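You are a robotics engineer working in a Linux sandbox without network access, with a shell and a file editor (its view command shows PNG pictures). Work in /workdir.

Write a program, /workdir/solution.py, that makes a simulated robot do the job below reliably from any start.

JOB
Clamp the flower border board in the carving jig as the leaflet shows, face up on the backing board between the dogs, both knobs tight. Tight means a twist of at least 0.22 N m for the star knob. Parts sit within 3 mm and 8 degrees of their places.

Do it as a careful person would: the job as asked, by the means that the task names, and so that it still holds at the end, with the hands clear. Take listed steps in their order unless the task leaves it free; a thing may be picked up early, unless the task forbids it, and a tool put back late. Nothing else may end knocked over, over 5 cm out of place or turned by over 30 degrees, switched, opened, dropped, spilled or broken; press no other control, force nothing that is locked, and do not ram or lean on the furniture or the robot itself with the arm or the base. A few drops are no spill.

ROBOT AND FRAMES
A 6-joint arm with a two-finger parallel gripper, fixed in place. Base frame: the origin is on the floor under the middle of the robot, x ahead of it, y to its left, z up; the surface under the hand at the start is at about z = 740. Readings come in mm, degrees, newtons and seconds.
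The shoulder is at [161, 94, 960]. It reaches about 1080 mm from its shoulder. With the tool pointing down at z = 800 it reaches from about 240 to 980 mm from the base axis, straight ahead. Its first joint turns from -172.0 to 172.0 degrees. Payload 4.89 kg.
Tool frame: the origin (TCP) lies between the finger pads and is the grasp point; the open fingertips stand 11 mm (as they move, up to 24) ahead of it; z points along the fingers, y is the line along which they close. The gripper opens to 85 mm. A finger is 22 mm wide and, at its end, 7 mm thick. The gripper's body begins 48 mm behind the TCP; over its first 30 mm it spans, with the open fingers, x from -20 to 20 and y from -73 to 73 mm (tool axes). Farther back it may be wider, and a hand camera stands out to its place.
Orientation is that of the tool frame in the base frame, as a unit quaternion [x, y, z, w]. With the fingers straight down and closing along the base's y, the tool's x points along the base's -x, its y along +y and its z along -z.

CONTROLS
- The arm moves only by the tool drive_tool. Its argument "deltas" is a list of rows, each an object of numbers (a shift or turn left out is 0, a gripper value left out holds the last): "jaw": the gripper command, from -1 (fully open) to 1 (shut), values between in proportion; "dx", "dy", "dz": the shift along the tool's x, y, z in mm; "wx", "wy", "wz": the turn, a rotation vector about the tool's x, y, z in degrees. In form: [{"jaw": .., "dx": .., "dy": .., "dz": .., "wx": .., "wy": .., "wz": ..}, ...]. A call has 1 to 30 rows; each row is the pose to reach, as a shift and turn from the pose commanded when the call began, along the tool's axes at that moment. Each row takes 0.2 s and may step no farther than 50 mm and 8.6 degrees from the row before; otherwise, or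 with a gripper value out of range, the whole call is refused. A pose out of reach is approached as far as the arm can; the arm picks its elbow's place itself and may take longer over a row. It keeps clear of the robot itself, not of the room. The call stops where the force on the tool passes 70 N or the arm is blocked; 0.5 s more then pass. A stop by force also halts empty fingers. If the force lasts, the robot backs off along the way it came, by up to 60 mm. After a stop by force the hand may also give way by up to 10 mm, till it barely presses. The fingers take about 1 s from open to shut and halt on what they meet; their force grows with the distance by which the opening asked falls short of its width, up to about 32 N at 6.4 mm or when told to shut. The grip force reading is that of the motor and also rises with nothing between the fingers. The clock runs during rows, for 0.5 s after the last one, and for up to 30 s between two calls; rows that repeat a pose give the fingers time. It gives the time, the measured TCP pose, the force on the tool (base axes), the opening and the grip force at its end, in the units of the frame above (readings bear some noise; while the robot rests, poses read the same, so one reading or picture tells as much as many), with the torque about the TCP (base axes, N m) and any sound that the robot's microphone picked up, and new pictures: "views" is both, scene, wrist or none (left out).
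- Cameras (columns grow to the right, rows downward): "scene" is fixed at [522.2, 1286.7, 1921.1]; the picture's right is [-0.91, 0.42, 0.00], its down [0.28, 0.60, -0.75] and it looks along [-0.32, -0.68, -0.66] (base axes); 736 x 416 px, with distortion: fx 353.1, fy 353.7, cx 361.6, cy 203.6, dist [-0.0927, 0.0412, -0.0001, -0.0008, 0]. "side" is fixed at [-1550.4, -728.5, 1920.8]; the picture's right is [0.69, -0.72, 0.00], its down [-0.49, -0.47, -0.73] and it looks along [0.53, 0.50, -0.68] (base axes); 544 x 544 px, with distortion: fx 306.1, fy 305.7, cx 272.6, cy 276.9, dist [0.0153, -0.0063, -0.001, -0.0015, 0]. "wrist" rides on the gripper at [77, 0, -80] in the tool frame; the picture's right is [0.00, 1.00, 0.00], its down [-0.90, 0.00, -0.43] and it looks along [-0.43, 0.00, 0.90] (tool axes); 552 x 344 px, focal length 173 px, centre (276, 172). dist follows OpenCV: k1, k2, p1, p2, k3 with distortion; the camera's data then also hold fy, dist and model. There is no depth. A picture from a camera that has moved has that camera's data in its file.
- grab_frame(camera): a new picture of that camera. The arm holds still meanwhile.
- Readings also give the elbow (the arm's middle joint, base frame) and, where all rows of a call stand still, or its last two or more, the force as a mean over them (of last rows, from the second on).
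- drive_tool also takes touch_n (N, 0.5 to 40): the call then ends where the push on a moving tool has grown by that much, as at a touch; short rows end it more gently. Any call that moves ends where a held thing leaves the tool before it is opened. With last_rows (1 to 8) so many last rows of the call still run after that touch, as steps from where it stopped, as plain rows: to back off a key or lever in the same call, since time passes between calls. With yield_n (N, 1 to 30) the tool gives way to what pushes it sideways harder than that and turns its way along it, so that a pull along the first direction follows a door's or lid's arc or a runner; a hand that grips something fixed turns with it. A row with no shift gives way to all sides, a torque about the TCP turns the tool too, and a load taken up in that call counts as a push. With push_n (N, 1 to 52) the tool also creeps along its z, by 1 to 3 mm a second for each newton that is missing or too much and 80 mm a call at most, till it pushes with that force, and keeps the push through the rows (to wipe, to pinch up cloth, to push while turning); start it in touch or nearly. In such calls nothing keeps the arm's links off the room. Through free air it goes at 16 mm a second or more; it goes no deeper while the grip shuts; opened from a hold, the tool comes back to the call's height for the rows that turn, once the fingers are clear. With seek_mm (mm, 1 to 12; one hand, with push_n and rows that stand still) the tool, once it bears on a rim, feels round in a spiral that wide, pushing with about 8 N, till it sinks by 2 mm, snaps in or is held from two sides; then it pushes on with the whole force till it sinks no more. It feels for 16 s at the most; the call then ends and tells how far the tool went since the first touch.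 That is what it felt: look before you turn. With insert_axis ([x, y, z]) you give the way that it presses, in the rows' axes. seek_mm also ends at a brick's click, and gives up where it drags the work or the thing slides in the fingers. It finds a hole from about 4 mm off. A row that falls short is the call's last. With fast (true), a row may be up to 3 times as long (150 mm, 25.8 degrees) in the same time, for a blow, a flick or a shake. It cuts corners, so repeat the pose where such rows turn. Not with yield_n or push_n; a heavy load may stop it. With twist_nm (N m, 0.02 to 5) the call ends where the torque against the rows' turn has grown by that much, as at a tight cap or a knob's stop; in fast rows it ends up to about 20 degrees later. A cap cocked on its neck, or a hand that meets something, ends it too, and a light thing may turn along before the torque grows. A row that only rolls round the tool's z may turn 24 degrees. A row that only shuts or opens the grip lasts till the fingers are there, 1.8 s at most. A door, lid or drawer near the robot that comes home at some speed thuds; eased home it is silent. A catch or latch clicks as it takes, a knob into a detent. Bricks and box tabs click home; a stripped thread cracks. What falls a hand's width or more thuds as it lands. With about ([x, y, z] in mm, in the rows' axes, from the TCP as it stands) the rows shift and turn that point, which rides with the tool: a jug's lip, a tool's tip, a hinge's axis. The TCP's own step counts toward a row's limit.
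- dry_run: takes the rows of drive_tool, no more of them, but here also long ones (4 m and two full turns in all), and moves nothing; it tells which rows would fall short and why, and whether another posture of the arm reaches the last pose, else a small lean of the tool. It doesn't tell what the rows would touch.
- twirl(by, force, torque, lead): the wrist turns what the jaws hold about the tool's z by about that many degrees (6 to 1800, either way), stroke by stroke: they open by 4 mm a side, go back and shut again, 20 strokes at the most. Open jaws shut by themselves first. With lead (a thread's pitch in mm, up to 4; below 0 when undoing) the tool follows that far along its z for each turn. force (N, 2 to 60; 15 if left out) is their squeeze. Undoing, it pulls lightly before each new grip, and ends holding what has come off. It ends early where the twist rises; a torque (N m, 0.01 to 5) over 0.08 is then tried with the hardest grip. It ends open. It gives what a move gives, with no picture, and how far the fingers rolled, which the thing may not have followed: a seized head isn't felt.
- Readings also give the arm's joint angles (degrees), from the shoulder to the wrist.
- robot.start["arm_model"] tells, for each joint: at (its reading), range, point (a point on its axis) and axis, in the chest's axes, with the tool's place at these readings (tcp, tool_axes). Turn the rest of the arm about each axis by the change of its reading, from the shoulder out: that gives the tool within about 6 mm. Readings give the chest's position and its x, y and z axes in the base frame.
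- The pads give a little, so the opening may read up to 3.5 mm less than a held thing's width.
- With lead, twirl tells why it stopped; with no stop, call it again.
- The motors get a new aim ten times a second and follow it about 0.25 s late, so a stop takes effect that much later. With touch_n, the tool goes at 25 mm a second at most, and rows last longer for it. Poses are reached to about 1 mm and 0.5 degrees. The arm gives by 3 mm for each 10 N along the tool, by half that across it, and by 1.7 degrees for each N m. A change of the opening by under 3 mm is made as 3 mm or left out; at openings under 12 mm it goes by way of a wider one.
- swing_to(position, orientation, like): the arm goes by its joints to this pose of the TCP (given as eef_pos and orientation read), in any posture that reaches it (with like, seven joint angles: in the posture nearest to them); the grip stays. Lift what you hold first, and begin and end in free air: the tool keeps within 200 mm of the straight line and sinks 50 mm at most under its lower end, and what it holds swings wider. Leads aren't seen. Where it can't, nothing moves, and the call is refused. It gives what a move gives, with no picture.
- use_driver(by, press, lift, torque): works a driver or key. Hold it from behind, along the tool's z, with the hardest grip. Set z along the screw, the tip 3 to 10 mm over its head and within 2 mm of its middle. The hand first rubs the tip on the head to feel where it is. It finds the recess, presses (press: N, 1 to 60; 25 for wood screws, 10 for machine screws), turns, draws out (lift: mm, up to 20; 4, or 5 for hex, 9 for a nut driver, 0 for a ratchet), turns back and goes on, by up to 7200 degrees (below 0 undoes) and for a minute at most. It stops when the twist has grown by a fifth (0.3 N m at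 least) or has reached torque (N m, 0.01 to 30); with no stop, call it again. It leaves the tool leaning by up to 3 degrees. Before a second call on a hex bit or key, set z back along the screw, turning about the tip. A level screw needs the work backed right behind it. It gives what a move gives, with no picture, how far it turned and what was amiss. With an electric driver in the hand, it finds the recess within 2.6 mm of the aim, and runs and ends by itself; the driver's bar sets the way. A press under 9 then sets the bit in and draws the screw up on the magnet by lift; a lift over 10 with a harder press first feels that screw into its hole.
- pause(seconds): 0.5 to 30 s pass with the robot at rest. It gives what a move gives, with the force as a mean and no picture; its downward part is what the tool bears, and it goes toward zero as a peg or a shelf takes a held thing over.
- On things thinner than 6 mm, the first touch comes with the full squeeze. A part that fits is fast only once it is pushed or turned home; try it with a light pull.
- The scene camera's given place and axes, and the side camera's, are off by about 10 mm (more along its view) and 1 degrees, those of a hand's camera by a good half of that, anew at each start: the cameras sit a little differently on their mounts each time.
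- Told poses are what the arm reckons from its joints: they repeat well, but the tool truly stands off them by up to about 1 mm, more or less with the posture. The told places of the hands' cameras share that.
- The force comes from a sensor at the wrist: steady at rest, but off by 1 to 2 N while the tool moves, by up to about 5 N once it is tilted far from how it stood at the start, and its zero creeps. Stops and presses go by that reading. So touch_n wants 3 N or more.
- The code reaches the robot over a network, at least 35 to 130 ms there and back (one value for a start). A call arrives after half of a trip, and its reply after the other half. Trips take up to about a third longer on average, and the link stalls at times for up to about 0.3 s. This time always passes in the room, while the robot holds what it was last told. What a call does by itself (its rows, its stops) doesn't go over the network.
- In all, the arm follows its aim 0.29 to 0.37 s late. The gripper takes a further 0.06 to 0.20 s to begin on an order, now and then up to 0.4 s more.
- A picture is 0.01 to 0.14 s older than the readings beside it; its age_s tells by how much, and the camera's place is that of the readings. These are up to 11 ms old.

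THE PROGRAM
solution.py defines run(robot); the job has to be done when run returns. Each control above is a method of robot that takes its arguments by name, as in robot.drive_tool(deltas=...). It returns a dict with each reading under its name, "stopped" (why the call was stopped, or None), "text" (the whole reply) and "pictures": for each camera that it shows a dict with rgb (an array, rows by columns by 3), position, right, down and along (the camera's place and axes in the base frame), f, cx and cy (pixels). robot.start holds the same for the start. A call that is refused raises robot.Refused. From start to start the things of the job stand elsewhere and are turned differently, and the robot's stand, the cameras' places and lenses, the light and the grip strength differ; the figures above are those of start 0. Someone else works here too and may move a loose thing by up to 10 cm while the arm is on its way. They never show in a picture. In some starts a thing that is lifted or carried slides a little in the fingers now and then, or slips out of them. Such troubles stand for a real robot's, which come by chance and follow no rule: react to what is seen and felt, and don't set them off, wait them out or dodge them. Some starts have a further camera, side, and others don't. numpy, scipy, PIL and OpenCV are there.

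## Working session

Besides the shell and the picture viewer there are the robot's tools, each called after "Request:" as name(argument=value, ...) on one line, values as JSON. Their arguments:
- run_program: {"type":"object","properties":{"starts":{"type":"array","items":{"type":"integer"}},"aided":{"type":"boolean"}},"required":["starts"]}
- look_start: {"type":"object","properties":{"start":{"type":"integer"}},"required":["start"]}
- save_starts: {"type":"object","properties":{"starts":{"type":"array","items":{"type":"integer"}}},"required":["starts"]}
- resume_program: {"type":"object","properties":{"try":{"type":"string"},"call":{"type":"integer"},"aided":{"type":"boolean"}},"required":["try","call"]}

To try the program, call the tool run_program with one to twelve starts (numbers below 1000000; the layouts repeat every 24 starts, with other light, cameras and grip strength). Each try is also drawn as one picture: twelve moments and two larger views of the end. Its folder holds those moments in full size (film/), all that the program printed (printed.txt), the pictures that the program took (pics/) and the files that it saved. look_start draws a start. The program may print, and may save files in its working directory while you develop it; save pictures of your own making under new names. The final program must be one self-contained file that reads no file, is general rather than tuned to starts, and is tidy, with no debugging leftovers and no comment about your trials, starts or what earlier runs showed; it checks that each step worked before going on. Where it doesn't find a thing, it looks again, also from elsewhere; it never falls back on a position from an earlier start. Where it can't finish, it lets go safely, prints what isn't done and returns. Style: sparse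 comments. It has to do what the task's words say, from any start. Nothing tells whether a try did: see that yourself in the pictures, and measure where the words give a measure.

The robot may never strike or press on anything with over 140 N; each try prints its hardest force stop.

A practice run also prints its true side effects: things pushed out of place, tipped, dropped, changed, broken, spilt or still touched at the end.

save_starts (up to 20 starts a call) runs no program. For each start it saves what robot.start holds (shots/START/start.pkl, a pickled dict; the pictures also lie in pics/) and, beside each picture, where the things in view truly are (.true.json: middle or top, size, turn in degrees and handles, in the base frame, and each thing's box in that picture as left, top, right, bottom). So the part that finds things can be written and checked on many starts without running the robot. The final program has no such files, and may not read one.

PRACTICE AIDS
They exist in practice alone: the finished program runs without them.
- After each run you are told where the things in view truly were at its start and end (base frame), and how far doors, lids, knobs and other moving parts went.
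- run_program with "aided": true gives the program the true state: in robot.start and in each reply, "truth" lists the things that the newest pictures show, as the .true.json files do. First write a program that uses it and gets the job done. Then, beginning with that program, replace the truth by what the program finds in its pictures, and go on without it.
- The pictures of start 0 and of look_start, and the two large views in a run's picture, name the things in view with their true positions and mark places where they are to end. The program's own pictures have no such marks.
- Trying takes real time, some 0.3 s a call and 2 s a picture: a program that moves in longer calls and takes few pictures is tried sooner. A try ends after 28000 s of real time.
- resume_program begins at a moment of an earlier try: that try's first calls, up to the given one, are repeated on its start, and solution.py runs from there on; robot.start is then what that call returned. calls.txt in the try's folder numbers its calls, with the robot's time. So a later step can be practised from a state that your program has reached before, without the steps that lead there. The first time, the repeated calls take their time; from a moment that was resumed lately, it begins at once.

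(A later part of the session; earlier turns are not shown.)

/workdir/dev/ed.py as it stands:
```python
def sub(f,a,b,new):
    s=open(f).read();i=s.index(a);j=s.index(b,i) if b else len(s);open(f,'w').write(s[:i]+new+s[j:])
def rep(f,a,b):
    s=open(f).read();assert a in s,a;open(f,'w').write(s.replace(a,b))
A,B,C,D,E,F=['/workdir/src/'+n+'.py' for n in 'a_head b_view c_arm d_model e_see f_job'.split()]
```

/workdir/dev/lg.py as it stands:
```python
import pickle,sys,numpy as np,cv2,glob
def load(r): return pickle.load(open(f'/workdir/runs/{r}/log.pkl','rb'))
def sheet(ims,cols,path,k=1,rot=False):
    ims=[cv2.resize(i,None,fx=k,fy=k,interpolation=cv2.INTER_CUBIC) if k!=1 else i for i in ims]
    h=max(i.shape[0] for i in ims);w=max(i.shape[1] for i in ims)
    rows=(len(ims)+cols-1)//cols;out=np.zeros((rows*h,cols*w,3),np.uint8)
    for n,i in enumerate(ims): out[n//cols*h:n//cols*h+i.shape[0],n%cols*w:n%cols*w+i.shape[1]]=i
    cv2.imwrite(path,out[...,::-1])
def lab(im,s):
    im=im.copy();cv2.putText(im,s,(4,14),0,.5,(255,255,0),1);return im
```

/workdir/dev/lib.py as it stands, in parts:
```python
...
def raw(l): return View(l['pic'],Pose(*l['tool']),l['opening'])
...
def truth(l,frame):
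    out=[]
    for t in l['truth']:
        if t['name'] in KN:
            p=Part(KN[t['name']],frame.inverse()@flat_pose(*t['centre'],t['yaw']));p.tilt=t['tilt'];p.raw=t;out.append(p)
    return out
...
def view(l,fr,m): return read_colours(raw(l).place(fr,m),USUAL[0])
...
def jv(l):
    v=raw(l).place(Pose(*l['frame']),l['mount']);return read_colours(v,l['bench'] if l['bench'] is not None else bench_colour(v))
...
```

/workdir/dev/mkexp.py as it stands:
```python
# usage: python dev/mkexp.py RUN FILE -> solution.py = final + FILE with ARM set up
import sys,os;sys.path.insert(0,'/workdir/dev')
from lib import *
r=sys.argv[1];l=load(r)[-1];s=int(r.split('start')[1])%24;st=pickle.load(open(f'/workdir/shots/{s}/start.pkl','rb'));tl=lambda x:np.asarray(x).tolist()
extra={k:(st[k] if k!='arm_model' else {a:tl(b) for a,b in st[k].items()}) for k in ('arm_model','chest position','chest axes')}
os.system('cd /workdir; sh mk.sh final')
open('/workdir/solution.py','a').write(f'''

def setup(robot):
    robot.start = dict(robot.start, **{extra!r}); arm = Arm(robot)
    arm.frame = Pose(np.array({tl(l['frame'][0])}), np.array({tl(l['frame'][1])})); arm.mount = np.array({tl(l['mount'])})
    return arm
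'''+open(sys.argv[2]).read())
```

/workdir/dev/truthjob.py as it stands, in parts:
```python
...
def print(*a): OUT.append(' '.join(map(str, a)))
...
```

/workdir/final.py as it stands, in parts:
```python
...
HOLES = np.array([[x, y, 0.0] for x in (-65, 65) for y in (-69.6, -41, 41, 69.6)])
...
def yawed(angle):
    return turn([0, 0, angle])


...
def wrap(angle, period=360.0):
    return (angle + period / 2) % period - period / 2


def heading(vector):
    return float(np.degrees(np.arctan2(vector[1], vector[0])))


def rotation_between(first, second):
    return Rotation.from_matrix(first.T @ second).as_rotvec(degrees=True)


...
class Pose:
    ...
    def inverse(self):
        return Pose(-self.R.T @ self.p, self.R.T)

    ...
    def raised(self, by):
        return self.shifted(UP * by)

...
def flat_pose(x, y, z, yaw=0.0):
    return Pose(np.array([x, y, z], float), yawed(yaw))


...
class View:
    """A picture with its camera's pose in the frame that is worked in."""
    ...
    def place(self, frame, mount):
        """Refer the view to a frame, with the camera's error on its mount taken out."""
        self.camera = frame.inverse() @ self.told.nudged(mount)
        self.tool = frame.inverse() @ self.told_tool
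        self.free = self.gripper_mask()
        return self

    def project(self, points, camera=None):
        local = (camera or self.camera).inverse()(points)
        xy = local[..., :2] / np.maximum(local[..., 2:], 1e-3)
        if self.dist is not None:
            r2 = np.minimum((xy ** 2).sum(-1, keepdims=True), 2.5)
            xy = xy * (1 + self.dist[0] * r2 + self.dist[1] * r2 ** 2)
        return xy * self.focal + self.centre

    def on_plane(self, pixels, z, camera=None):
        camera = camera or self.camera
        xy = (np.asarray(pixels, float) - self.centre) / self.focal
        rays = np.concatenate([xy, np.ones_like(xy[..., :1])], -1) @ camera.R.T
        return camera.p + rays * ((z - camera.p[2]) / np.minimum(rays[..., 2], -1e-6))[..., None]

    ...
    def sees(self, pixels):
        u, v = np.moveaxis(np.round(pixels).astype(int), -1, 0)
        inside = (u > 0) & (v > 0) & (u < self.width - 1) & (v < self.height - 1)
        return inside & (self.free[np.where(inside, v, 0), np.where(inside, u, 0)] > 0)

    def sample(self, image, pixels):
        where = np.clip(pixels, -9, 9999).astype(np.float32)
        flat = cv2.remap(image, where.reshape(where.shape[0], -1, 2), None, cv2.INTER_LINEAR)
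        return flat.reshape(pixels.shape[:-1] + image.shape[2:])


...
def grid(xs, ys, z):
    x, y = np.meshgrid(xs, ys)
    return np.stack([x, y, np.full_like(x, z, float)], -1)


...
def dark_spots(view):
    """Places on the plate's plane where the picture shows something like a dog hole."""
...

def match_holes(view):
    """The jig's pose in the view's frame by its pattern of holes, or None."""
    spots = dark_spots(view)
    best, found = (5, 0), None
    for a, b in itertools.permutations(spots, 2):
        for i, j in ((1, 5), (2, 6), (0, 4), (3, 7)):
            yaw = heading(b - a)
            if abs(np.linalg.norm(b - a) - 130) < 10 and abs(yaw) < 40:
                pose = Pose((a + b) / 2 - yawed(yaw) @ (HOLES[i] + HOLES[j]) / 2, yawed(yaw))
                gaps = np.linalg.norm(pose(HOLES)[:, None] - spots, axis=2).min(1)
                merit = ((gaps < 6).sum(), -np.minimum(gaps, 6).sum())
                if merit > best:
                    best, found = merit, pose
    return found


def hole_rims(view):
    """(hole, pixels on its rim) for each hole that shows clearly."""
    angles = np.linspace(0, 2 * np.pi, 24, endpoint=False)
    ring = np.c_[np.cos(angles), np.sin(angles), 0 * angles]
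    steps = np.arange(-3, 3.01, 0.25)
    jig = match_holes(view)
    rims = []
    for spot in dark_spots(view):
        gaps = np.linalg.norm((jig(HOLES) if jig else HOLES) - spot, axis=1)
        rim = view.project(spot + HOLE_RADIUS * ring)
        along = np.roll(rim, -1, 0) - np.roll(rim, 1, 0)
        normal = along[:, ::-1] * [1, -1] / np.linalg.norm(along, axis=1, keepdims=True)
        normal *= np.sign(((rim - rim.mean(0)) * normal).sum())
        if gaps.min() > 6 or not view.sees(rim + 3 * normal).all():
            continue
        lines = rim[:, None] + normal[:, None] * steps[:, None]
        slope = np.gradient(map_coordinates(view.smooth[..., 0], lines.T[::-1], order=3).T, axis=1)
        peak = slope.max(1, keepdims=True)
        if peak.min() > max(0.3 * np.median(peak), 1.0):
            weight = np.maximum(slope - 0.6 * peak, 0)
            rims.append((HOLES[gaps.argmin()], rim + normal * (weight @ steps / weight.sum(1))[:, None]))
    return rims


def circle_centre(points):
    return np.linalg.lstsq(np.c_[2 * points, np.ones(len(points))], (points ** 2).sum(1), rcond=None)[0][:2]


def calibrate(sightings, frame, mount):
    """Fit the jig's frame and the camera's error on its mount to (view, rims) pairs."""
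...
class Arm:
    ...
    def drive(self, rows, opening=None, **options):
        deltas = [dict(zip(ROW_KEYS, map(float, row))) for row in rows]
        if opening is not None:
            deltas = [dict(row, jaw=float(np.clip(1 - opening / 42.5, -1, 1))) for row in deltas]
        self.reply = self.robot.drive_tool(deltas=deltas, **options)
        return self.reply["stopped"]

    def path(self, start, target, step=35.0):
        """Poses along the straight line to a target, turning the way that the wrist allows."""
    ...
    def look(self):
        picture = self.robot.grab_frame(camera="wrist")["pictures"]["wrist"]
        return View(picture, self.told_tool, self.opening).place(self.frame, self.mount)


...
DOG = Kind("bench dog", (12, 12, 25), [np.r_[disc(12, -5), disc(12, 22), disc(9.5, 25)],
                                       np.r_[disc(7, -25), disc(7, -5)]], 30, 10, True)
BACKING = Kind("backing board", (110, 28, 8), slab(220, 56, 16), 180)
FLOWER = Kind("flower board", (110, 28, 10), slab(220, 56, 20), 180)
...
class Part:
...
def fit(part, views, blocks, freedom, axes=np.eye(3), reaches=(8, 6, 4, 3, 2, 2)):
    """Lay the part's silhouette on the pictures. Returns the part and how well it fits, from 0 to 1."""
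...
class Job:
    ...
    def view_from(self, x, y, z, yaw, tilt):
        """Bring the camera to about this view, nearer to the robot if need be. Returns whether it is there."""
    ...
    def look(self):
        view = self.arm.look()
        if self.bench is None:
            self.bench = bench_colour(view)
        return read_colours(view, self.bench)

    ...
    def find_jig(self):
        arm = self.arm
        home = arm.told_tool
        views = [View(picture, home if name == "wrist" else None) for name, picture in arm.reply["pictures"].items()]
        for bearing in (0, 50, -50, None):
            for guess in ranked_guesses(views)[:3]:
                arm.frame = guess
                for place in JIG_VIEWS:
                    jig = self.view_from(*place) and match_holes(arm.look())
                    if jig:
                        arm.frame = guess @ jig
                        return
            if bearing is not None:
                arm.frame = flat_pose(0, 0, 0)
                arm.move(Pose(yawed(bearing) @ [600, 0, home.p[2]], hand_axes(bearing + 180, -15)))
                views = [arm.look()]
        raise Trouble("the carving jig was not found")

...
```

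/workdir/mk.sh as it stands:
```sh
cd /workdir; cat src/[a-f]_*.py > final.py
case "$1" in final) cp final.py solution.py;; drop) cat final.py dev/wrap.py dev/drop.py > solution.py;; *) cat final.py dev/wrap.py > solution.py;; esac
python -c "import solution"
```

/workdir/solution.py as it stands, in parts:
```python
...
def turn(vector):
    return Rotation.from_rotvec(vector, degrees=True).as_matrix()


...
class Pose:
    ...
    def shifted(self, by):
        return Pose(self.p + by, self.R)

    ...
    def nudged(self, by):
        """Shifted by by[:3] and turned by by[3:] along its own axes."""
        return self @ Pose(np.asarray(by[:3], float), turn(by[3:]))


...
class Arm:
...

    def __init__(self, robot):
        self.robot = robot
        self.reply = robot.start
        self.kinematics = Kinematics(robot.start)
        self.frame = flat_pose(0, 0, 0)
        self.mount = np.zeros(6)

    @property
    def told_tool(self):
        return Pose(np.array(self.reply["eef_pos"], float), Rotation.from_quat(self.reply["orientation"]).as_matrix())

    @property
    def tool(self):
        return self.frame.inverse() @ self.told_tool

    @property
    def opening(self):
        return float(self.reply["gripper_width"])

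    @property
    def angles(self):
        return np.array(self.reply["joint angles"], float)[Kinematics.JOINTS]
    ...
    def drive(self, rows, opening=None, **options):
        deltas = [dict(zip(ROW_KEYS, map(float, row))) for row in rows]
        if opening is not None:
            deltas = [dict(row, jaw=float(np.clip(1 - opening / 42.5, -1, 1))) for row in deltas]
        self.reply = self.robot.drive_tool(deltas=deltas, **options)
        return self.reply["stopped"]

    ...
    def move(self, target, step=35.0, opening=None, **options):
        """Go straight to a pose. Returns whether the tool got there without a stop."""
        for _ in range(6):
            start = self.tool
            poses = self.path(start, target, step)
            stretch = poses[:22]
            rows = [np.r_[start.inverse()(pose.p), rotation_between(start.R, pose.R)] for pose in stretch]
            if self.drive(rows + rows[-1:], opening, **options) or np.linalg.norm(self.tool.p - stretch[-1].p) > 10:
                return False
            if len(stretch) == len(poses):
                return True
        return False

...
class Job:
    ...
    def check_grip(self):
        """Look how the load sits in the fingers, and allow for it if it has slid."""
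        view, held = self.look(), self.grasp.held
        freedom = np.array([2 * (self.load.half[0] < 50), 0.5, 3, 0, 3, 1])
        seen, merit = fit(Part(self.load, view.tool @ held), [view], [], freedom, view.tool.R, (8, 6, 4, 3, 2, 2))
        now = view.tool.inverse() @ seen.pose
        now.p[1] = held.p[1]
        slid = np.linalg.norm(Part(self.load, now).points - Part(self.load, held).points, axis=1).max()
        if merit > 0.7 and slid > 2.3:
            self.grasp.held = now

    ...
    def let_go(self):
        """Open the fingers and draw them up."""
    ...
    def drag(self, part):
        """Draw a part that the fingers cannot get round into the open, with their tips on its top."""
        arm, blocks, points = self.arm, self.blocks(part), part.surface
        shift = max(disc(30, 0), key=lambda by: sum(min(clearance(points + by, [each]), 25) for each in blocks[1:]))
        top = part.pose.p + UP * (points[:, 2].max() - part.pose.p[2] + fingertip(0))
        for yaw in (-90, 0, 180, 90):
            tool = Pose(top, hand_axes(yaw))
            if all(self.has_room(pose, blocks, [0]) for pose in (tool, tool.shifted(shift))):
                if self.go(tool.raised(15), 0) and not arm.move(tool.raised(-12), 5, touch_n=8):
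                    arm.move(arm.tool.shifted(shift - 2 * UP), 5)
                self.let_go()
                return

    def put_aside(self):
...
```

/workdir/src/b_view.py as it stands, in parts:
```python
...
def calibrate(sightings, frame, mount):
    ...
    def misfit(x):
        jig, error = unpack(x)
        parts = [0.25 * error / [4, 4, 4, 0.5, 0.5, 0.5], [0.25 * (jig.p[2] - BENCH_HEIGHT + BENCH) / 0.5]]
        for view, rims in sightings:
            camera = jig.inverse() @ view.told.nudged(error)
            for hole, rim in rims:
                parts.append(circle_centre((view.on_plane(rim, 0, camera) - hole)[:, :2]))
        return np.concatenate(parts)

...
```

```bash
cd /workdir && cat > /tmp/x.py <<'E'
def run(robot):
    import pickle
    arm = setup(robot)
    cmd = arm.tool; out = []
    def rows(ps, **k):
        nonlocal cmd
        arm.drive([np.r_[cmd.inverse()(p.p), rotation_between(cmd.R, p.R)] for p in ps], **k); cmd = ps[-1]
    base = cmd.raised(-40)
    for k in range(14):
        rows([cmd.raised(10)] * 2) if k else rows([cmd.raised(-30)] * 2)
        rows([base.raised(5), base, base], **({'touch_n': 6} if k % 2 else {}))
        r = arm.reply; g = robot.grab_frame(camera='wrist')
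        out.append((r['eef_pos'], r['orientation'], g.get('eef_pos'), g['pictures']['wrist']))
    pickle.dump((out, arm.frame.p, arm.frame.R, arm.mount, base.p), open('o.pkl', 'wb'))
E
python dev/mkexp.py 016_start2 /tmp/x.py
```

```text
(no output)
```

Request:
resume_program(try="016_start2", call=93)

```text
start 2: the program ran to its end; ended at 186 s after 42 calls; force stops 0; side effects: jg backing is still touched; picture: runs/031_start2/film.png
truly, at the start (base frame, mm): pale backing board middle [582.0, 53.0, 748.0], turned -140.0 degrees; flower border board middle [435.0, -171.0, 750.0], turned -130.0 degrees; bench dog middle [729.0, 46.0, 771.0], turned 45.0 degrees; bench dog middle [767.0, 8.0, 771.0], turned 45.0 degrees; bench dog middle [805.0, -30.0, 771.0], turned 45.0 degrees; bench dog middle [844.0, -69.0, 771.0], turned 45.0 degrees; clamp bar middle [376.0, -403.0, 748.0], turned 68.0 degrees; clamp bar middle [433.0, -296.0, 748.0], turned -72.0 degrees; star knob middle [523.0, -327.0, 751.0], turned 47.0 degrees; star knob middle [571.0, -392.0, 751.0], turned 68.0 degrees; short petal middle [303.0, -579.0, 748.0], turned -143.0 degrees; long petal middle [349.0, -625.0, 748.0], turned 57.0 degrees; short petal middle [395.0, -671.0, 748.0], turned -124.0 degrees; long petal middle [243.0, -639.0, 748.0], turned -137.0 degrees; short petal middle [289.0, -685.0, 748.0], turned 50.0 degrees; long petal middle [335.0, -731.0, 748.0], turned 42.0 degrees
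truly, at the end (base frame, mm): pale backing board middle [625.0, -159.0, 821.0], turned -135.0 degrees; flower border board middle [435.0, -171.0, 750.0], turned -130.0 degrees; bench dog middle [642.0, -83.0, 771.0], turned 45.0 degrees; bench dog middle [550.0, -176.0, 771.0], turned 45.0 degrees; bench dog middle [609.0, -233.0, 771.0], turned 45.0 degrees; bench dog middle [700.0, -141.0, 771.0], turned 45.0 degrees; clamp bar middle [376.0, -403.0, 748.0], turned 68.0 degrees; clamp bar middle [433.0, -296.0, 748.0], turned -72.0 degrees; star knob middle [523.0, -327.0, 751.0], turned 47.0 degrees; carving jig leaflet middle [795.0, -428.0, 873.0], turned -131.0 degrees
```

```bash
cd /workdir && cat > /tmp/a.py <<'E'
import sys;sys.path.insert(0,'dev')
from lib import *
out,p,R,m,base=pickle.load(open('runs/031_start2/o.pkl','rb'));fr=Pose(p,R)
T=[];C=[];I=[]
for pos,q,gp,pic in out:
    tool=Pose(np.array(pos),Rotation.from_quat(q).as_matrix());v=View(pic,tool,56).place(fr,m)
    T.append(fr.inverse()(pos));C.append(fr.inverse()(v.told.p))
    if not I: v0=v;sp=dark_spots(v)
    P=grid(np.arange(-150,150,.5),np.r_[np.arange(-85,-50,.5),np.arange(50,85,.5)],0);px=v0.project(P)
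    g=v.sample(v.smooth[...,0],px);I.append(g/g.mean())
ok=v0.sees(px).astype(bool);ok[66:74]=0;ok=cv2.erode(ok.astype(np.uint8),np.ones((9,9)))>0
ref=np.mean(I,0);gy,gx=np.gradient(ref,.5);A=np.c_[gx[ok],gy[ok],ref[ok],(gx*P[...,0]+gy*P[...,1])[ok]/100]
S=np.array([np.linalg.lstsq(A,(i-ref)[ok],rcond=None)[0] for i in I]);T=np.array(T);C=np.array(C)
print(np.c_[T-base,C-C.mean(0),S[:,:2]]);print(T.std(0),C.std(0),S.std(0))
E
python /tmp/a.py
```

```text
[[ 0.35 -0.21  0.5  -0.23 -0.12  0.13 -0.19 -0.07]
 [ 0.57 -0.42  0.   -0.16 -0.05 -0.37 -0.37 -0.03]
 [ 0.57 -0.28  0.4  -0.09 -0.12  0.13 -0.03 -0.1 ]
 [ 0.35 -0.21  0.3  -0.02 -0.05 -0.07 -0.07 -0.05]
 [ 0.85 -0.14  0.3  -0.02 -0.05  0.13  0.08 -0.04]
 [ 0.71 -0.42  0.2   0.06  0.03  0.03  0.11 -0.01]
 [ 0.71 -0.28 -0.3   0.2   0.03 -0.37 -0.01  0.03]
 [ 0.92 -0.07  0.1   0.27 -0.05  0.13  0.31 -0.05]
 [ 0.64 -0.07  0.2   0.06  0.03 -0.07  0.06  0.06]
 [ 0.85 -0.14  0.3   0.13  0.1   0.13  0.24  0.07]
 [ 0.85 -0.    0.5   0.13  0.1   0.23  0.31  0.09]
 [ 0.35 -0.07  0.   -0.16  0.1  -0.17 -0.34  0.07]
 [ 0.71  0.14  0.3  -0.09  0.03  0.13 -0.03 -0.02]
 [ 0.71 -0.14  0.2  -0.09  0.03  0.03 -0.09  0.05]]
[0.19 0.15 0.21] [0.14 0.07 0.18] [0.2  0.06 0.   0.12]
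```

```bash
cd /workdir && cat > /tmp/a.py <<'E'
import sys;sys.path.insert(0,'dev')
from lib import *
for r in sorted(glob.glob('runs/01[5-7]_*')+glob.glob('runs/020_*')):
    r=r[5:];L=load(r);o=[]
    for i,l in enumerate(L):
        if l['tag']=='check_grip' and l['load'] and 'board' in l['load'][0] and len(o)<2:
            v=jv(l);k=BACKING if 'back' in l['load'][0] else FLOWER;held=Pose(*l['load'][1:]);p=Part(k,v.tool@held)
            if np.linalg.norm(p.pose.p[:2])>3: continue
            s,m=fit(p,[v],[],np.array([0,3,3,0,3,2]),v.tool.R)
            fr=Pose(*l['frame']);T=truth(l,fr);tb=min((t for t in T if t.kind is k),key=lambda t:np.linalg.norm(t.pose.p-p.pose.p))
            rims=hole_rims(v);e=np.array([circle_centre((v.on_plane(rim,0)-h)[:,:2]) for h,rim in rims]).reshape(-1,2)
            o.append('yaw%4.0f told%5.1f seen%5.1f/%4.1f true%5.1f holes %s'%(heading(v.tool.R[:,0]),p.pose.p[1],s.pose.p[1]-p.pose.p[1],wrap(heading(s.pose.R[:,0])-heading(p.pose.R[:,0])),tb.pose.p[1]-p.pose.p[1],'%5.2f'%e[:,1].mean() if len(e) else '  -  '))
    D=np.array([t.pose.p for l in L[-12:] if l['truth'] for t in truth(l,Pose(*l['frame'])) if t.kind is DOG and abs(abs(t.pose.p[1])-41)<2 and abs(abs(t.pose.p[0])-65)<2])
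    print(r[:11].ljust(11),' | '.join(o),'dogs %.1f'%np.mean(D[:,1]-41*np.sign(D[:,1])) if len(D) else '')
E
python /tmp/a.py 2>&1 | tail -25
```

```text
015_start1  yaw   0 told  0.5 seen -0.4/-0.4 true  0.1 holes -0.15 | yaw 180 told -1.0 seen -0.2/ 0.0 true -0.6 holes  0.07 dogs 0.2
015_start19 yaw-180 told -0.7 seen -0.3/ 0.1 true -0.2 holes -0.63 | yaw   0 told  0.2 seen -0.2/-0.3 true -0.0 holes  0.30 dogs 0.1
015_start23 yaw  -0 told -0.9 seen  0.1/-0.2 true  0.4 holes  0.23 | yaw-180 told -0.2 seen  0.1/-0.4 true -0.3 holes   -   dogs 0.3
015_start6  yaw   0 told -0.6 seen  0.4/-0.1 true  0.1 holes  0.90 | yaw  -0 told -0.0 seen  0.3/-0.1 true  0.3 holes  0.42 dogs -0.4
016_start1  yaw   0 told  0.5 seen -0.6/ 0.1 true  0.1 holes  0.15 | yaw 180 told -0.5 seen -0.2/-0.2 true -0.4 holes  0.55 dogs 0.0
016_start10 yaw   0 told  0.1 seen -0.5/-0.1 true -0.0 holes  0.02 | yaw   0 told  0.1 seen -0.4/ 0.3 true -0.1 holes -0.56 dogs 0.0
016_start19 yaw 180 told -0.8 seen -0.5/ 0.1 true -0.1 holes -0.97 | yaw   0 told  0.9 seen -0.7/ 0.0 true  0.2 holes -1.32 dogs 0.4
016_start2  yaw 180 told  0.2 seen  0.0/ 0.1 true -0.3 holes  2.93 | yaw  -0 told -1.0 seen  0.1/ 0.1 true -0.6 holes  0.23 dogs -0.5
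016_start4  yaw   0 told  0.1 seen -0.9/-0.1 true  0.2 holes -0.95 | yaw   0 told -0.2 seen -0.7/ 0.0 true  0.5 holes  1.63 dogs 0.5
016_start8  yaw-180 told -0.2 seen -0.2/ 0.1 true -0.1 holes -0.97 | yaw   0 told  0.0 seen -0.5/-0.3 true -0.4 holes -0.65 dogs -0.3
017_start11 yaw  -0 told  0.2 seen  0.1/-0.2 true  0.4 holes  0.82 | yaw   0 told -0.3 seen -0.2/-0.0 true  0.1 holes  0.70 dogs -0.2
017_start13 yaw   0 told -0.4 seen -0.1/ 0.2 true -0.5 holes  0.11 | yaw 180 told -0.7 seen  0.5/-0.1 true -0.9 holes  0.15 dogs -0.6
017_start3   dogs -0.8
017_start5  yaw  -0 told -0.3 seen  0.2/-0.2 true -0.2 holes -0.23 | yaw 180 told  0.3 seen  0.2/ 0.1 true  0.6 holes -0.04 dogs 0.0
017_start7  yaw   0 told -0.6 seen -0.0/ 0.3 true  0.1 holes  1.10 | yaw   0 told  0.3 seen -0.0/-0.2 true  0.6 holes  0.08 dogs -0.2
017_start9  yaw  -0 told  0.4 seen  0.1/-0.0 true -0.6 holes -0.14 | yaw   0 told -0.4 seen  0.4/ 0.1 true  0.1 holes  0.02 dogs -0.3
020_start12 yaw-180 told -0.5 seen  0.2/-0.0 true  0.1 holes  0.07 | yaw 180 told -0.7 seen -0.1/ 0.1 true -0.4 holes  0.15 dogs -0.3
020_start14 yaw   0 told -0.6 seen -0.5/-0.1 true -0.2 holes -0.36 | yaw   0 told -0.3 seen -0.4/ 0.1 true -0.5 holes -0.31 dogs 0.3
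020_start15 yaw 180 told -0.1 seen -0.4/ 0.1 true -0.2 holes -0.05 dogs 0.0
020_start16  dogs -0.7
020_start17 yaw  -0 told  0.4 seen -0.5/-0.0 true -0.4 holes -0.08 dogs -0.0
020_start18 yaw   0 told  0.2 seen -0.1/-0.3 true -0.3 holes  0.09 | yaw  -0 told -0.5 seen -0.1/ 0.3 true  0.5 holes -0.03 dogs -0.2
020_start20 yaw   0 told -0.7 seen  0.3/ 0.1 true -0.6 holes -0.10 | yaw  -0 told -0.1 seen  0.4/ 0.0 true -0.5 holes  0.06 dogs -0.2
020_start5   dogs -0.3
```

```bash
cd /workdir && cat > /tmp/e.py <<'E'
import sys;sys.path.insert(0,'dev')
from ed import *
rep(C,'''        self.mount = np.zeros(6)

''','''        self.mount = np.zeros(6)
        self.lag = np.zeros(3)

''')
rep(C,'''    @property
    def opening(self):''','''    @property
    def aim(self):
        """The commanded pose, which rows count from. The tool stops a little off it."""
        return self.frame.inverse() @ self.told_tool.shifted(self.lag)

    @property
    def opening(self):''')
rep(C,'''        self.reply = self.robot.drive_tool(deltas=deltas, **options)
        return self.reply["stopped"]''','''        aim = self.frame @ self.aim.nudged(rows[-1])
        self.reply = self.robot.drive_tool(deltas=deltas, **options)
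        lag = aim.p - self.told_tool.p
        self.lag = 0.78 * lag * (not self.reply["stopped"] and "push_n" not in options and np.linalg.norm(lag) < 3)
        return self.reply["stopped"]''')
rep(C,'''            start = self.tool
            poses = self.path''','''            start = self.aim
            poses = self.path''')
rep(F,'''        now = view.tool.inverse() @ seen.pose
        now.p[1] = held.p[1]
''','''        now = view.tool.inverse() @ seen.pose
        now.p[1] = held.p[1]
        now.R = turn([0, rotation_between(held.R.T, now.R.T)[1] * -1, 0]) @ held.R
''')
rep(F,'''        else:
            self.let_go()
            seen = final''','''        else:
            if final and step.kind is DOG:
                # Dogs at the outer side of their holes leave the boards the most room.
                self.arm.move(self.arm.tool.shifted([0, 1.5 * np.sign(goal.p[1]), 0.4]))
            self.let_go()
            seen = final''')
rep(F,"rotation_between(held.R.T, now.R.T)[1] * -1","rotation_between(now.R.T, held.R.T)[1]")
E
python /tmp/e.py; sh mk.sh; python - <<'E'
import sys;sys.path.insert(0,'dev')
from lib import *
h=turn([20,100,-40]);n=turn([0.5,4,0.3])@h;print(rotation_between(n.T,h.T))
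E
grep -n 'def run' solution.py
```

```text
[0.5 4.  0.3]
1343:def run(robot):
1418:def run(robot):
```

Request:
run_program(starts=[0,21,22,5,9], aided=true)

```text
start 0: the program ran to its end; ended at 761 s after 309 calls; force stops 0; side effects: none; picture: runs/032_start0/film.png
truly, at the start (base frame, mm): pale backing board middle [709.0, -13.0, 748.0], turned -138.0 degrees; flower border board middle [526.0, -169.0, 750.0], turned -128.0 degrees; bench dog middle [870.0, 46.0, 771.0], turned 45.0 degrees; bench dog middle [909.0, 8.0, 771.0], turned 45.0 degrees; bench dog middle [947.0, -31.0, 771.0], turned 45.0 degrees; bench dog middle [985.0, -69.0, 771.0], turned 45.0 degrees; clamp bar middle [656.0, -409.0, 748.0], turned 165.0 degrees; clamp bar middle [492.0, -393.0, 748.0], turned 51.0 degrees; star knob middle [568.0, -277.0, 751.0], turned 140.0 degrees; star knob middle [785.0, -336.0, 751.0], turned 80.0 degrees
truly, at the end (base frame, mm): pale backing board middle [767.0, -159.0, 774.0], turned -135.0 degrees; flower border board middle [766.0, -159.0, 792.0], turned -135.0 degrees; bench dog middle [783.0, -84.0, 771.0], turned 44.0 degrees; bench dog middle [691.0, -176.0, 771.0], turned 45.0 degrees; bench dog middle [750.0, -234.0, 771.0], turned 45.0 degrees; bench dog middle [842.0, -142.0, 771.0], turned 45.0 degrees; clamp bar middle [850.0, -75.0, 810.0], turned -135.0 degrees; clamp bar middle [683.0, -241.0, 810.0], turned 45.0 degrees; star knob middle [683.0, -242.0, 829.0], turned 145.0 degrees; star knob middle [850.0, -75.0, 829.0], turned 86.0 degrees; short petal middle [445.0, -579.0, 748.0], turned -143.0 degrees; long petal middle [491.0, -625.0, 748.0], turned 57.0 degrees; carving jig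 leaflet middle [953.0, -404.0, 873.0], turned -128.0 degrees; short petal middle [537.0, -671.0, 748.0], turned -124.0 degrees; long petal middle [385.0, -639.0, 748.0], turned -137.0 degrees
The flower border board is clamped and both knobs are tight.

start 21: the program ran to its end; ended at 826 s after 329 calls; force stops 0; side effects: none; picture: runs/032_start21/film.png
truly, at the start (base frame, mm): pale backing board middle [647.0, -33.0, 748.0], turned -135.0 degrees; flower border board middle [480.0, -208.0, 750.0], turned -149.0 degrees; bench dog middle [800.0, -25.0, 771.0], turned 45.0 degrees; bench dog middle [838.0, -63.0, 771.0], turned 45.0 degrees; bench dog middle [876.0, -101.0, 771.0], turned 45.0 degrees; bench dog middle [914.0, -139.0, 771.0], turned 45.0 degrees; clamp bar middle [564.0, -537.0, 748.0], turned 58.0 degrees; clamp bar middle [732.0, -397.0, 748.0], turned -14.0 degrees; star knob middle [525.0, -398.0, 751.0], turned 133.0 degrees; star knob middle [604.0, -462.0, 751.0], turned 102.0 degrees
truly, at the end (base frame, mm): pale backing board middle [696.0, -229.0, 774.0], turned -135.0 degrees; flower border board middle [696.0, -229.0, 792.0], turned -135.0 degrees; bench dog middle [712.0, -154.0, 771.0], turned 45.0 degrees; bench dog middle [621.0, -246.0, 771.0], turned 46.0 degrees; bench dog middle [679.0, -305.0, 771.0], turned 45.0 degrees; bench dog middle [771.0, -213.0, 771.0], turned 45.0 degrees; clamp bar middle [613.0, -313.0, 810.0], turned 45.0 degrees; clamp bar middle [779.0, -147.0, 810.0], turned 45.0 degrees; star knob middle [779.0, -146.0, 829.0], turned 84.0 degrees; star knob middle [612.0, -313.0, 829.0], turned 82.0 degrees; short petal middle [374.0, -650.0, 748.0], turned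 -143.0 degrees; long petal middle [420.0, -696.0, 748.0], turned 57.0 degrees; short petal middle [466.0, -742.0, 748.0], turned -124.0 degrees; long petal middle [314.0, -710.0, 748.0], turned -137.0 degrees; carving jig leaflet middle [903.0, -514.0, 873.0], turned -126.0 degrees
The flower border board is clamped and both knobs are tight.

start 22: the program ran to its end; ended at 71 s after 33 calls; force stops 0; side effects: none; picture: runs/032_start22/film.png
truly, at the start (base frame, mm): pale backing board middle [653.0, -11.0, 748.0], turned -141.0 degrees; flower border board middle [499.0, -207.0, 750.0], turned -127.0 degrees; bench dog middle [800.0, -25.0, 771.0], turned 45.0 degrees; bench dog middle [838.0, -63.0, 771.0], turned 45.0 degrees; bench dog middle [876.0, -101.0, 771.0], turned 45.0 degrees; bench dog middle [914.0, -139.0, 771.0], turned 45.0 degrees; clamp bar middle [386.0, -381.0, 748.0], turned -170.0 degrees; clamp bar middle [715.0, -412.0, 748.0], turned -52.0 degrees; star knob middle [482.0, -343.0, 751.0], turned 145.0 degrees; star knob middle [558.0, -362.0, 751.0], turned 40.0 degrees; short petal middle [374.0, -650.0, 748.0], turned -143.0 degrees; long petal middle [314.0, -710.0, 748.0], turned -137.0 degrees; long petal middle [420.0, -696.0, 748.0], turned 57.0 degrees
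truly, at the end (base frame, mm): pale backing board middle [653.0, -11.0, 748.0], turned -141.0 degrees; flower border board middle [499.0, -207.0, 750.0], turned -127.0 degrees; bench dog middle [800.0, -25.0, 771.0], turned 45.0 degrees; bench dog middle [838.0, -63.0, 771.0], turned 45.0 degrees; bench dog middle [876.0, -101.0, 771.0], turned 45.0 degrees; bench dog middle [914.0, -139.0, 771.0], turned 45.0 degrees; clamp bar middle [386.0, -381.0, 748.0], turned -170.0 degrees; clamp bar middle [715.0, -412.0, 748.0], turned -52.0 degrees; star knob middle [482.0, -343.0, 751.0], turned 145.0 degrees; star knob middle [558.0, -362.0, 751.0], turned 40.0 degrees; carving jig leaflet middle [930.0, -421.0, 873.0], turned -139.0 degrees
Stopped: the dog holes could not be measured. Not done: bench dog, bench dog, bench dog, bench dog, backing board, flower board, clamp bar, clamp bar, star knob, star knob.

start 5: the program ran to its end; ended at 784 s after 309 calls; force stops 0; side effects: none; picture: runs/032_start5/film.png
truly, at the start (base frame, mm): pale backing board middle [692.0, 8.0, 748.0], turned -129.0 degrees; flower border board middle [511.0, -202.0, 750.0], turned -141.0 degrees; bench dog middle [835.0, 11.0, 771.0], turned 45.0 degrees; bench dog middle [873.0, -28.0, 771.0], turned 45.0 degrees; bench dog middle [911.0, -66.0, 771.0], turned 45.0 degrees; bench dog middle [950.0, -104.0, 771.0], turned 45.0 degrees; clamp bar middle [692.0, -534.0, 748.0], turned 61.0 degrees; clamp bar middle [460.0, -385.0, 748.0], turned 118.0 degrees; star knob middle [685.0, -400.0, 751.0], turned 15.0 degrees; star knob middle [607.0, -385.0, 751.0], turned 22.0 degrees
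truly, at the end (base frame, mm): pale backing board middle [730.0, -194.0, 774.0], turned -135.0 degrees; flower border board middle [731.0, -193.0, 792.0], turned -135.0 degrees; bench dog middle [748.0, -119.0, 771.0], turned 45.0 degrees; bench dog middle [656.0, -211.0, 771.0], turned 47.0 degrees; bench dog middle [714.0, -269.0, 771.0], turned 45.0 degrees; bench dog middle [806.0, -177.0, 771.0], turned 45.0 degrees; clamp bar middle [815.0, -110.0, 810.0], turned 45.0 degrees; clamp bar middle [647.0, -277.0, 810.0], turned 45.0 degrees; star knob middle [815.0, -110.0, 829.0], turned -45.0 degrees; star knob middle [648.0, -277.0, 829.0], turned 15.0 degrees; short petal middle [409.0, -614.0, 748.0], turned -143.0 degrees; long petal middle [455.0, -660.0, 748.0], turned 57.0 degrees; short petal middle [501.0, -706.0, 748.0], turned -124.0 degrees; long petal middle [349.0, -675.0, 748.0], turned -137.0 degrees
The flower border board is clamped and both knobs are tight.

start 9: the program ran to its end; ended at 783 s after 313 calls; force stops 0; side effects: none; picture: runs/032_start9/film.png
truly, at the start (base frame, mm): pale backing board middle [709.0, 85.0, 748.0], turned 58.0 degrees; flower border board middle [540.0, -107.0, 750.0], turned -148.0 degrees; bench dog middle [835.0, 81.0, 771.0], turned 45.0 degrees; bench dog middle [873.0, 43.0, 771.0], turned 45.0 degrees; bench dog middle [911.0, 5.0, 771.0], turned 45.0 degrees; bench dog middle [950.0, -33.0, 771.0], turned 45.0 degrees; clamp bar middle [503.0, -367.0, 748.0], turned -56.0 degrees; clamp bar middle [451.0, -264.0, 748.0], turned 137.0 degrees; star knob middle [556.0, -267.0, 751.0], turned 18.0 degrees; star knob middle [662.0, -344.0, 751.0], turned -54.0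 degrees
truly, at the end (base frame, mm): pale backing board middle [731.0, -123.0, 774.0], turned 45.0 degrees; flower border board middle [732.0, -123.0, 792.0], turned -135.0 degrees; bench dog middle [748.0, -48.0, 771.0], turned 45.0 degrees; bench dog middle [656.0, -140.0, 771.0], turned 45.0 degrees; bench dog middle [714.0, -199.0, 771.0], turned 45.0 degrees; bench dog middle [807.0, -106.0, 771.0], turned 45.0 degrees; clamp bar middle [649.0, -207.0, 810.0], turned -135.0 degrees; clamp bar middle [815.0, -41.0, 810.0], turned -135.0 degrees; star knob middle [648.0, -207.0, 829.0], turned 25.0 degrees; star knob middle [815.0, -40.0, 829.0], turned -95.0 degrees; short petal middle [409.0, -544.0, 748.0], turned -143.0 degrees; long petal middle [455.0, -590.0, 748.0], turned 57.0 degrees; short petal middle [501.0, -636.0, 748.0], turned -124.0 degrees; long petal middle [349.0, -604.0, 748.0], turned -137.0 degrees
The flower border board is clamped and both knobs are tight.
```

```bash
cd /workdir && cat runs/032_start22/out.txt | cut -c1-200; cat > /tmp/a.py <<'E'
import sys;sys.path.insert(0,'dev')
from lib import *
L=load('032_start22');ims=[]
for l in L[:9]:
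    v=raw(l).place(Pose(*l['frame']),l['mount']);sp=dark_spots(v);r=hole_rims(v);im=v.rgb.copy()
    for s in sp: cv2.circle(im,tuple(v.project(s).astype(int).tolist()),9,(0,255,255),1)
    for h in HOLES: cv2.circle(im,tuple(v.project(h).astype(int).tolist()),2,(255,0,255),-1)
    ims.append(lab(im,f"{l['tag']} {len(sp)} {len(r)}"));print(l['frame'][0],l['mount'],len(sp),len(r))
sheet(ims,3,'v/a.png')
E
python /tmp/a.py
```

```text
3 t14 L1 find_jig () = None  cpu10
33 t71 L13 put_aside () = None  
[ 678. -240.  766.] [0. 0. 0. 0. 0. 0.] 21 6
[ 695.33 -224.85  766.  ] [0. 0. 0. 0. 0. 0.] 22 2
[ 695.33 -224.85  766.  ] [0. 0. 0. 0. 0. 0.] 18 2
[ 695.33 -224.85  766.  ] [0. 0. 0. 0. 0. 0.] 13 3
[ 695.33 -224.85  766.  ] [0. 0. 0. 0. 0. 0.] 14 0
[ 695.33 -224.85  766.  ] [0. 0. 0. 0. 0. 0.] 15 2
[ 695.33 -224.85  766.  ] [0. 0. 0. 0. 0. 0.] 14 3
[ 695.33 -224.85  766.  ] [0. 0. 0. 0. 0. 0.] 19 2
[ 695.33 -224.85  766.  ] [0. 0. 0. 0. 0. 0.] 21 2
```

View /workdir/v/a.png

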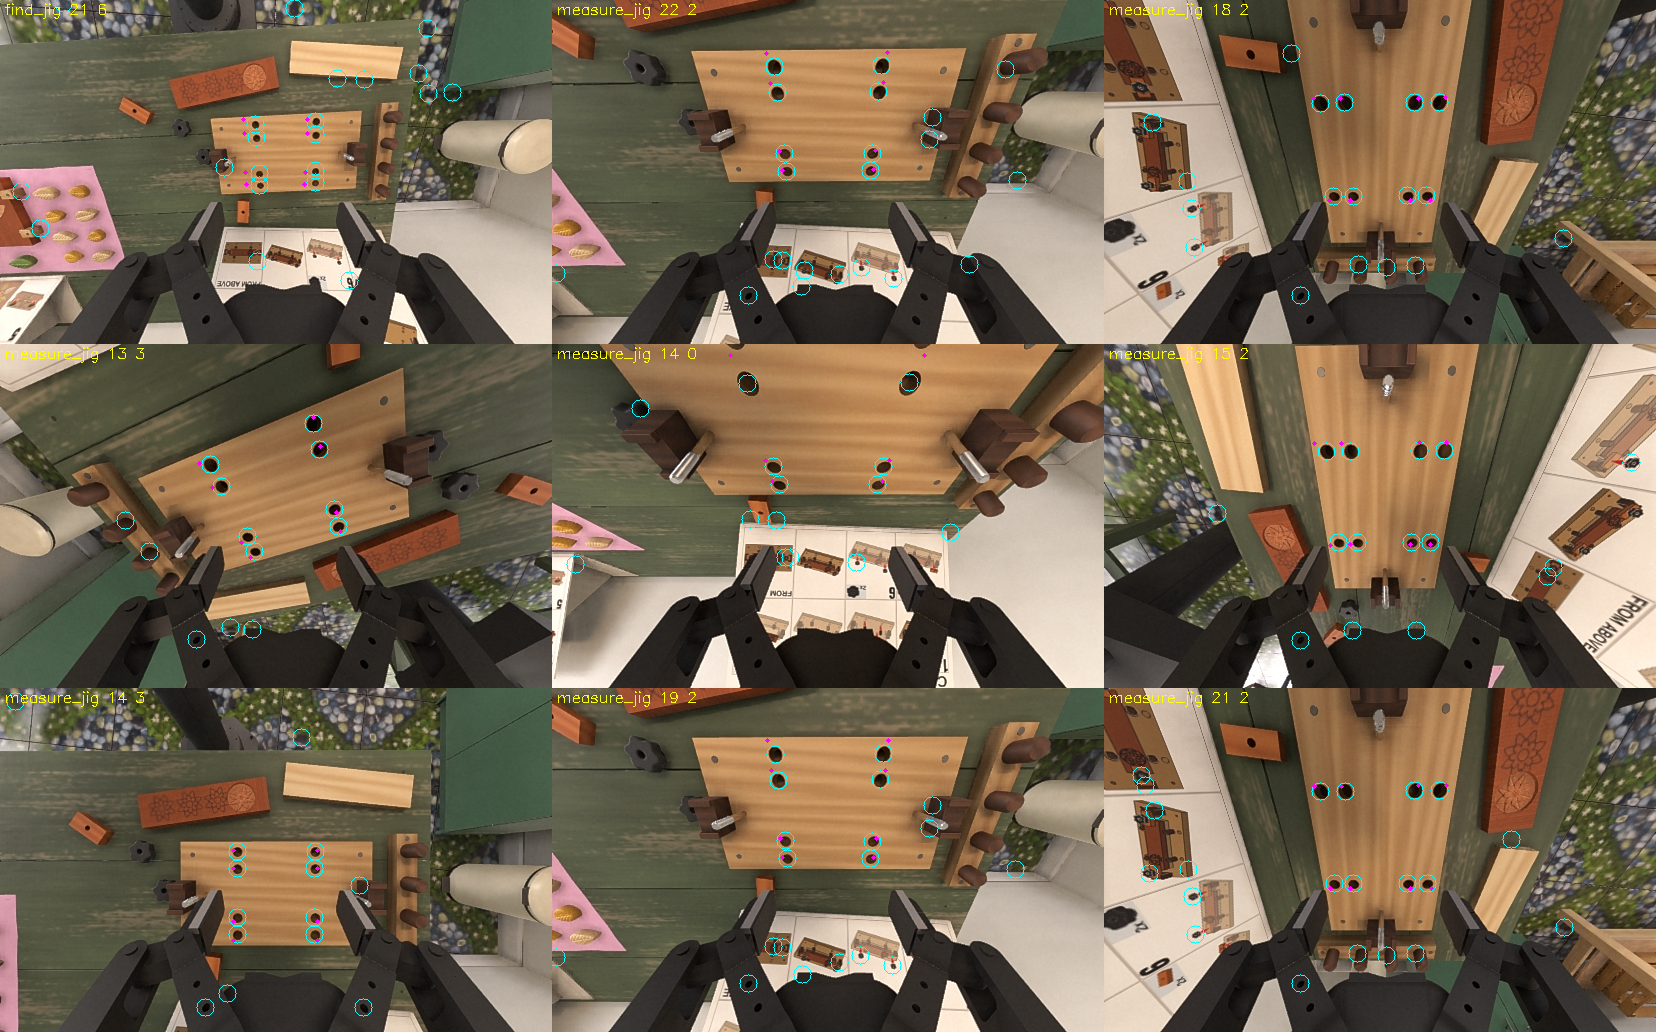

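```bash
cd /workdir && cat > /tmp/e.py <<'E'
import sys;sys.path.insert(0,'dev')
from ed import *
sub(B,'def match_holes(','def hole_rims','''def match_holes(view):
    """Where the dog holes seem to be in the view's frame, by their pattern at whatever scale, or None."""
    spots = dark_spots(view)
    best, found = (5, 0), None
    for a, b in itertools.permutations(spots, 2):
        scale, yaw = np.linalg.norm(b - a) / 130, heading(b - a)
        if abs(scale - 1) < 0.2 and abs(yaw) < 40:
            for row in range(4):
                holes = a + scale * (HOLES - HOLES[row]) @ yawed(yaw).T
                gaps = np.linalg.norm(holes[:, None] - spots, axis=2).min(1)
                merit = ((gaps < 6).sum(), -np.minimum(gaps, 6).sum())
                if merit > best:
                    best, found = merit, holes
    return found


''')
rep(B,'    jig = match_holes(view)\n','    holes = match_holes(view)\n')
rep(B,'(jig(HOLES) if jig else HOLES) - spot','(HOLES if holes is None else holes) - spot')
rep(F,'''                    jig = self.view_from(*place) and match_holes(arm.look())
                    if jig:
                        arm.frame = guess @ jig
                        return''','''                    holes = match_holes(arm.look()) if self.view_from(*place) else None
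                    if holes is not None:
                        arm.frame = guess @ flat_pose(*holes.mean(0), heading(holes[4] - holes[0]))
                        return''')
E
python /tmp/e.py; cat > /tmp/a.py <<'E'
import sys;sys.path.insert(0,'dev')
from lib import *
seenr=set()
for r in sorted(glob.glob('runs/01[5-7]_*')+glob.glob('runs/020_*')+glob.glob('runs/032_*'),reverse=True):
    r=r[5:]
    if r[4:] in seenr: continue
    seenr.add(r[4:]);L=load(r);l=[l for l in L if l['tag']=='find_jig'][-1];g=Pose(*l['frame']);h=match_holes(raw(l).place(g,np.zeros(6)))
    fr=g@flat_pose(*h.mean(0),heading(h[4]-h[0]));m=np.zeros(6);S=[];n=[];f0=fr
    for l in [l for l in L if l['tag']=='measure_jig'][:6]:
        v=raw(l).place(fr,m);rims=hole_rims(v);n.append(len(rims))
        if len(rims)>=4: S.append((v,rims));fr,m,e=calibrate(S,fr,m)
    print(r[4:].ljust(8),n,'%.2f'%e,m.round(1),(fr.p-f0.p).round(1),fr.p[2].round(1))
E
python /tmp/a.py
```

```text
start9   [8, 8, 8, 4, 8, 8] 0.15 [ 2.9 -1.9 10.5 -0.1  0.3  0.4] [ 3.7  3.1 -0.1] 765.9
start5   [8, 8, 8, 6, 8, 8] 0.13 [ 0.2 -2.  -1.4 -0.3  0.7  0.1] [3.9 4.  0.2] 766.2
start22  [8, 8, 8, 6, 8, 8] 0.12 [ -2.3   0.2 -21.4  -0.3  -0.2  -0.1] [-1.  -2.1 -0.1] 765.9
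start21  [8, 8, 8, 4, 8, 8] 0.13 [ 0.6  5.8  4.2 -0.4 -0.2 -0.1] [ 5.7 -7.8 -0.2] 765.8
start0   [8, 8, 8, 5, 8, 8] 0.13 [-1.6  3.2 -2.3  0.   0.4 -0. ] [ 3.4 -1.3 -0.2] 765.8
start20  [8, 8, 8, 5, 7, 8] 0.12 [ 9.6 -0.3  1.2  0.3 -0.1 -0.7] [ 4.9  6.8 -0.5] 765.5
start18  [8, 8, 8, 5, 8, 8] 0.17 [-2.3  5.1 -1.7  0.5 -0.4 -0.3] [-1.3 -4.7 -0.3] 765.7
start17  [8, 8, 8, 6, 8, 8] 0.11 [ 0.6  0.4 -1.1  0.2  0.4 -0.5] [ 1.1  2.5 -1.1] 764.9
start16  [8, 8, 8, 4, 8, 8] 0.13 [ 0.5  4.3  8.1 -0.1 -0.1 -0.3] [ 5.  -5.6 -0.5] 765.5
start15  [8, 8, 8, 4, 8, 8] 0.14 [-0.  -3.3  6.6 -0.4 -0.5 -0.5] [-3.1 -2.1 -0.3] 765.7
start14  [8, 8, 8, 4, 8, 8] 0.13 [-0.1 -0.2  5.2 -0.1  0.3 -0.1] [ 2.2  0.5 -0.1] 765.9
start12  [8, 8, 8, 6, 8, 8] 0.15 [ 0.8 -3.3 -7.3  0.4 -0.3 -0.7] [-5.8  2.6 -0.1] 765.9
start7   [8, 8, 8, 4, 8, 8] 0.15 [ 4.6  1.4  3.  -0.6 -0.4  0.1] [ 5.8 -2.8  0.1] 766.1
start3   [8, 7, 8, 6, 8, 8] 0.11 [-2.8 -5.6 -3.7 -0.3  0.8  0.5] [-0.8  4.6  0.2] 766.2
start13  [8, 8, 8, 6, 8, 8] 0.12 [-6.6 -2.2 -0.5  0.5  0.1  0.1] [-7.8  0.  -0.6] 765.4
start11  [8, 8, 8, 4, 8, 8] 0.14 [ 2.4 -0.8  4.9  0.3 -0.5 -0.2] [-2.1  0.5 -0. ] 766.0
start8   [8, 8, 8, 4, 8, 8] 0.13 [ 3.1  1.   2.7  0.2  0.4 -0.1] [ 4.1  4.1 -0.1] 765.9
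start4   [8, 8, 8, 4, 8, 8] 0.10 [-1.   2.3  8.4  0.2 -0.4 -0.3] [-0.9 -3.8 -0.1] 765.9
start2   [8, 8, 8, 6, 8, 8] 0.15 [-6.5 -0.7 -2.7  0.4 -0.1  0.4] [-6.2 -2.6 -0.3] 765.7
start19  [8, 8, 8, 4, 8, 8] 0.12 [ 1.4  0.6  4.4 -0.3 -0.3 -0.3] [ 3.  -0.7  0.3] 766.3
start10  [8, 8, 8, 6, 8, 8] 0.17 [-2.2  2.8 -8.  -0.2  0.3  0.1] [ 0.9 -3.9 -0.2] 765.8
start1   [8, 8, 8, 6, 8, 8] 0.12 [-0.3  0.8 -2.8  0.1  0.  -0.1] [ 0.  -0.2  0.1] 766.1
start6   [8, 8, 8, 4, 8, 8] 0.12 [ 1.6  1.6 -0.  -0.2  0.2 -0.2] [ 4.1 -0.7 -0.3] 765.7
start23  [8, 8, 8, 6, 8, 8] 0.11 [ 2.  -7.4  8.3  0.5  0.7  0.6] [-0.3 14.3 -0.2] 765.8
```

```bash
cd /workdir && sed -i 's|error / \[4, 4, 4, 0.5|error / [4, 4, 8, 0.5|' src/b_view.py && cat > dev/st.py <<'E'
import sys,re,glob,numpy as np
for r in sys.argv[1:]:
    T=open(f'/workdir/runs/{r}/out.txt').read()
    b=re.findall(r'lower \(P\[0.0, 0.0, (?:8|26).0\].*= True.*atP\[([^\]]*)\]',T)
    d=np.array([[float(x) for x in m.split(',')] for m in re.findall(r'in_place \(bench dog.* 2.60\) = bench dog\[([^\]]*)\]',T)]).reshape(-1,3)
    w=re.findall(r'wring \(\) = ([\d.]+)',T)
    mis=len(re.findall(r'put_in .*= False',T));sl=T.count('left the tool')
    q={}
    for k,v in re.findall(r'fit (\w+) q([\d.]+)',T): q[k]=min(q.get(k,1),float(v))
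    print(r,'boards y',[x.split(',')[1].strip() for x in b],'dogs|y| %.2f'%abs(d[:,1]).mean() if len(d) else '','feel',T.count('went since'),'wring',*w,'mishaps',mis,'slips',sl,'stops',T.count('passed its limit'),'minq',*['%s %.2f'%(k[:5],v) for k,v in q.items() if k!='find_on_stud'])
E
python dev/st.py 032_start{0,21,5,9} 020_start{12,18,20}
```

```text
032_start0 boards y ['0.0', '-0.5'] dogs|y| 40.97 feel 0 wring 0.37 0.40 mishaps 0 slips 0 stops 0 minq reach 0.88 check 0.80 in_pl 0.81
032_start21 boards y ['0.3', '-0.2'] dogs|y| 40.88 feel 1 wring 0.41 0.38 mishaps 1 slips 0 stops 0 minq reach 0.00 check 0.72 in_pl 0.78
032_start5 boards y ['0.5', '-0.4'] dogs|y| 40.68 feel 2 wring 0.38 0.36 mishaps 0 slips 0 stops 0 minq reach 0.90 check 0.71 in_pl 0.74
032_start9 boards y ['0.2', '-0.7'] dogs|y| 40.92 feel 4 wring 0.39 0.40 mishaps 0 slips 0 stops 0 minq reach 0.85 check 0.62 in_pl 0.75
020_start12 boards y ['-0.2', '-0.3'] dogs|y| 40.44 feel 5 wring mishaps 8 slips 1 stops 0 minq reach 0.63 check 0.14 in_pl 0.37
020_start18 boards y ['-0.4', '0.4'] dogs|y| 40.29 feel 2 wring mishaps 5 slips 1 stops 0 minq reach 0.66 check 0.75 in_pl 0.78
020_start20 boards y ['0.1', '0.8'] dogs|y| 40.57 feel 6 wring mishaps 6 slips 0 stops 0 minq reach 0.64 check 0.53 in_pl 0.80
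```

```bash
cd /workdir && cat > /tmp/x.py <<'E'
def run(robot):
    arm = setup(robot); R = arm.tool.R; rng = np.random.default_rng(1)
    for mode in (1, 0):
        for k in range(9):
            arm.move(Pose(np.r_[rng.uniform(-200, 100), 160, 104], yawed(rng.uniform(-20, 20)) @ R))
            arm.lag *= mode
            arm.move(Pose(np.r_[0, 0, 104.], R)); a = arm.tool.p; arm.lag *= mode
            arm.move(Pose(np.r_[0, 0, 75.], R), 5, touch_n=6); b = arm.tool.p; arm.lag *= mode
            arm.move(Pose(np.r_[0, 0, 56.], R), 5, touch_n=6); c = arm.tool.p; arm.lag *= mode
            print(mode, a[:2].round(1), b[:2].round(1), c[:2].round(1), '%.2f' % wrap(heading(arm.tool.R[:, 0]), 180))
            arm.move(Pose(np.r_[0, 0, 104.], R)); arm.lag *= mode
E
python dev/mkexp.py 023_start5 /tmp/x.py
```

```text
(no output)
```

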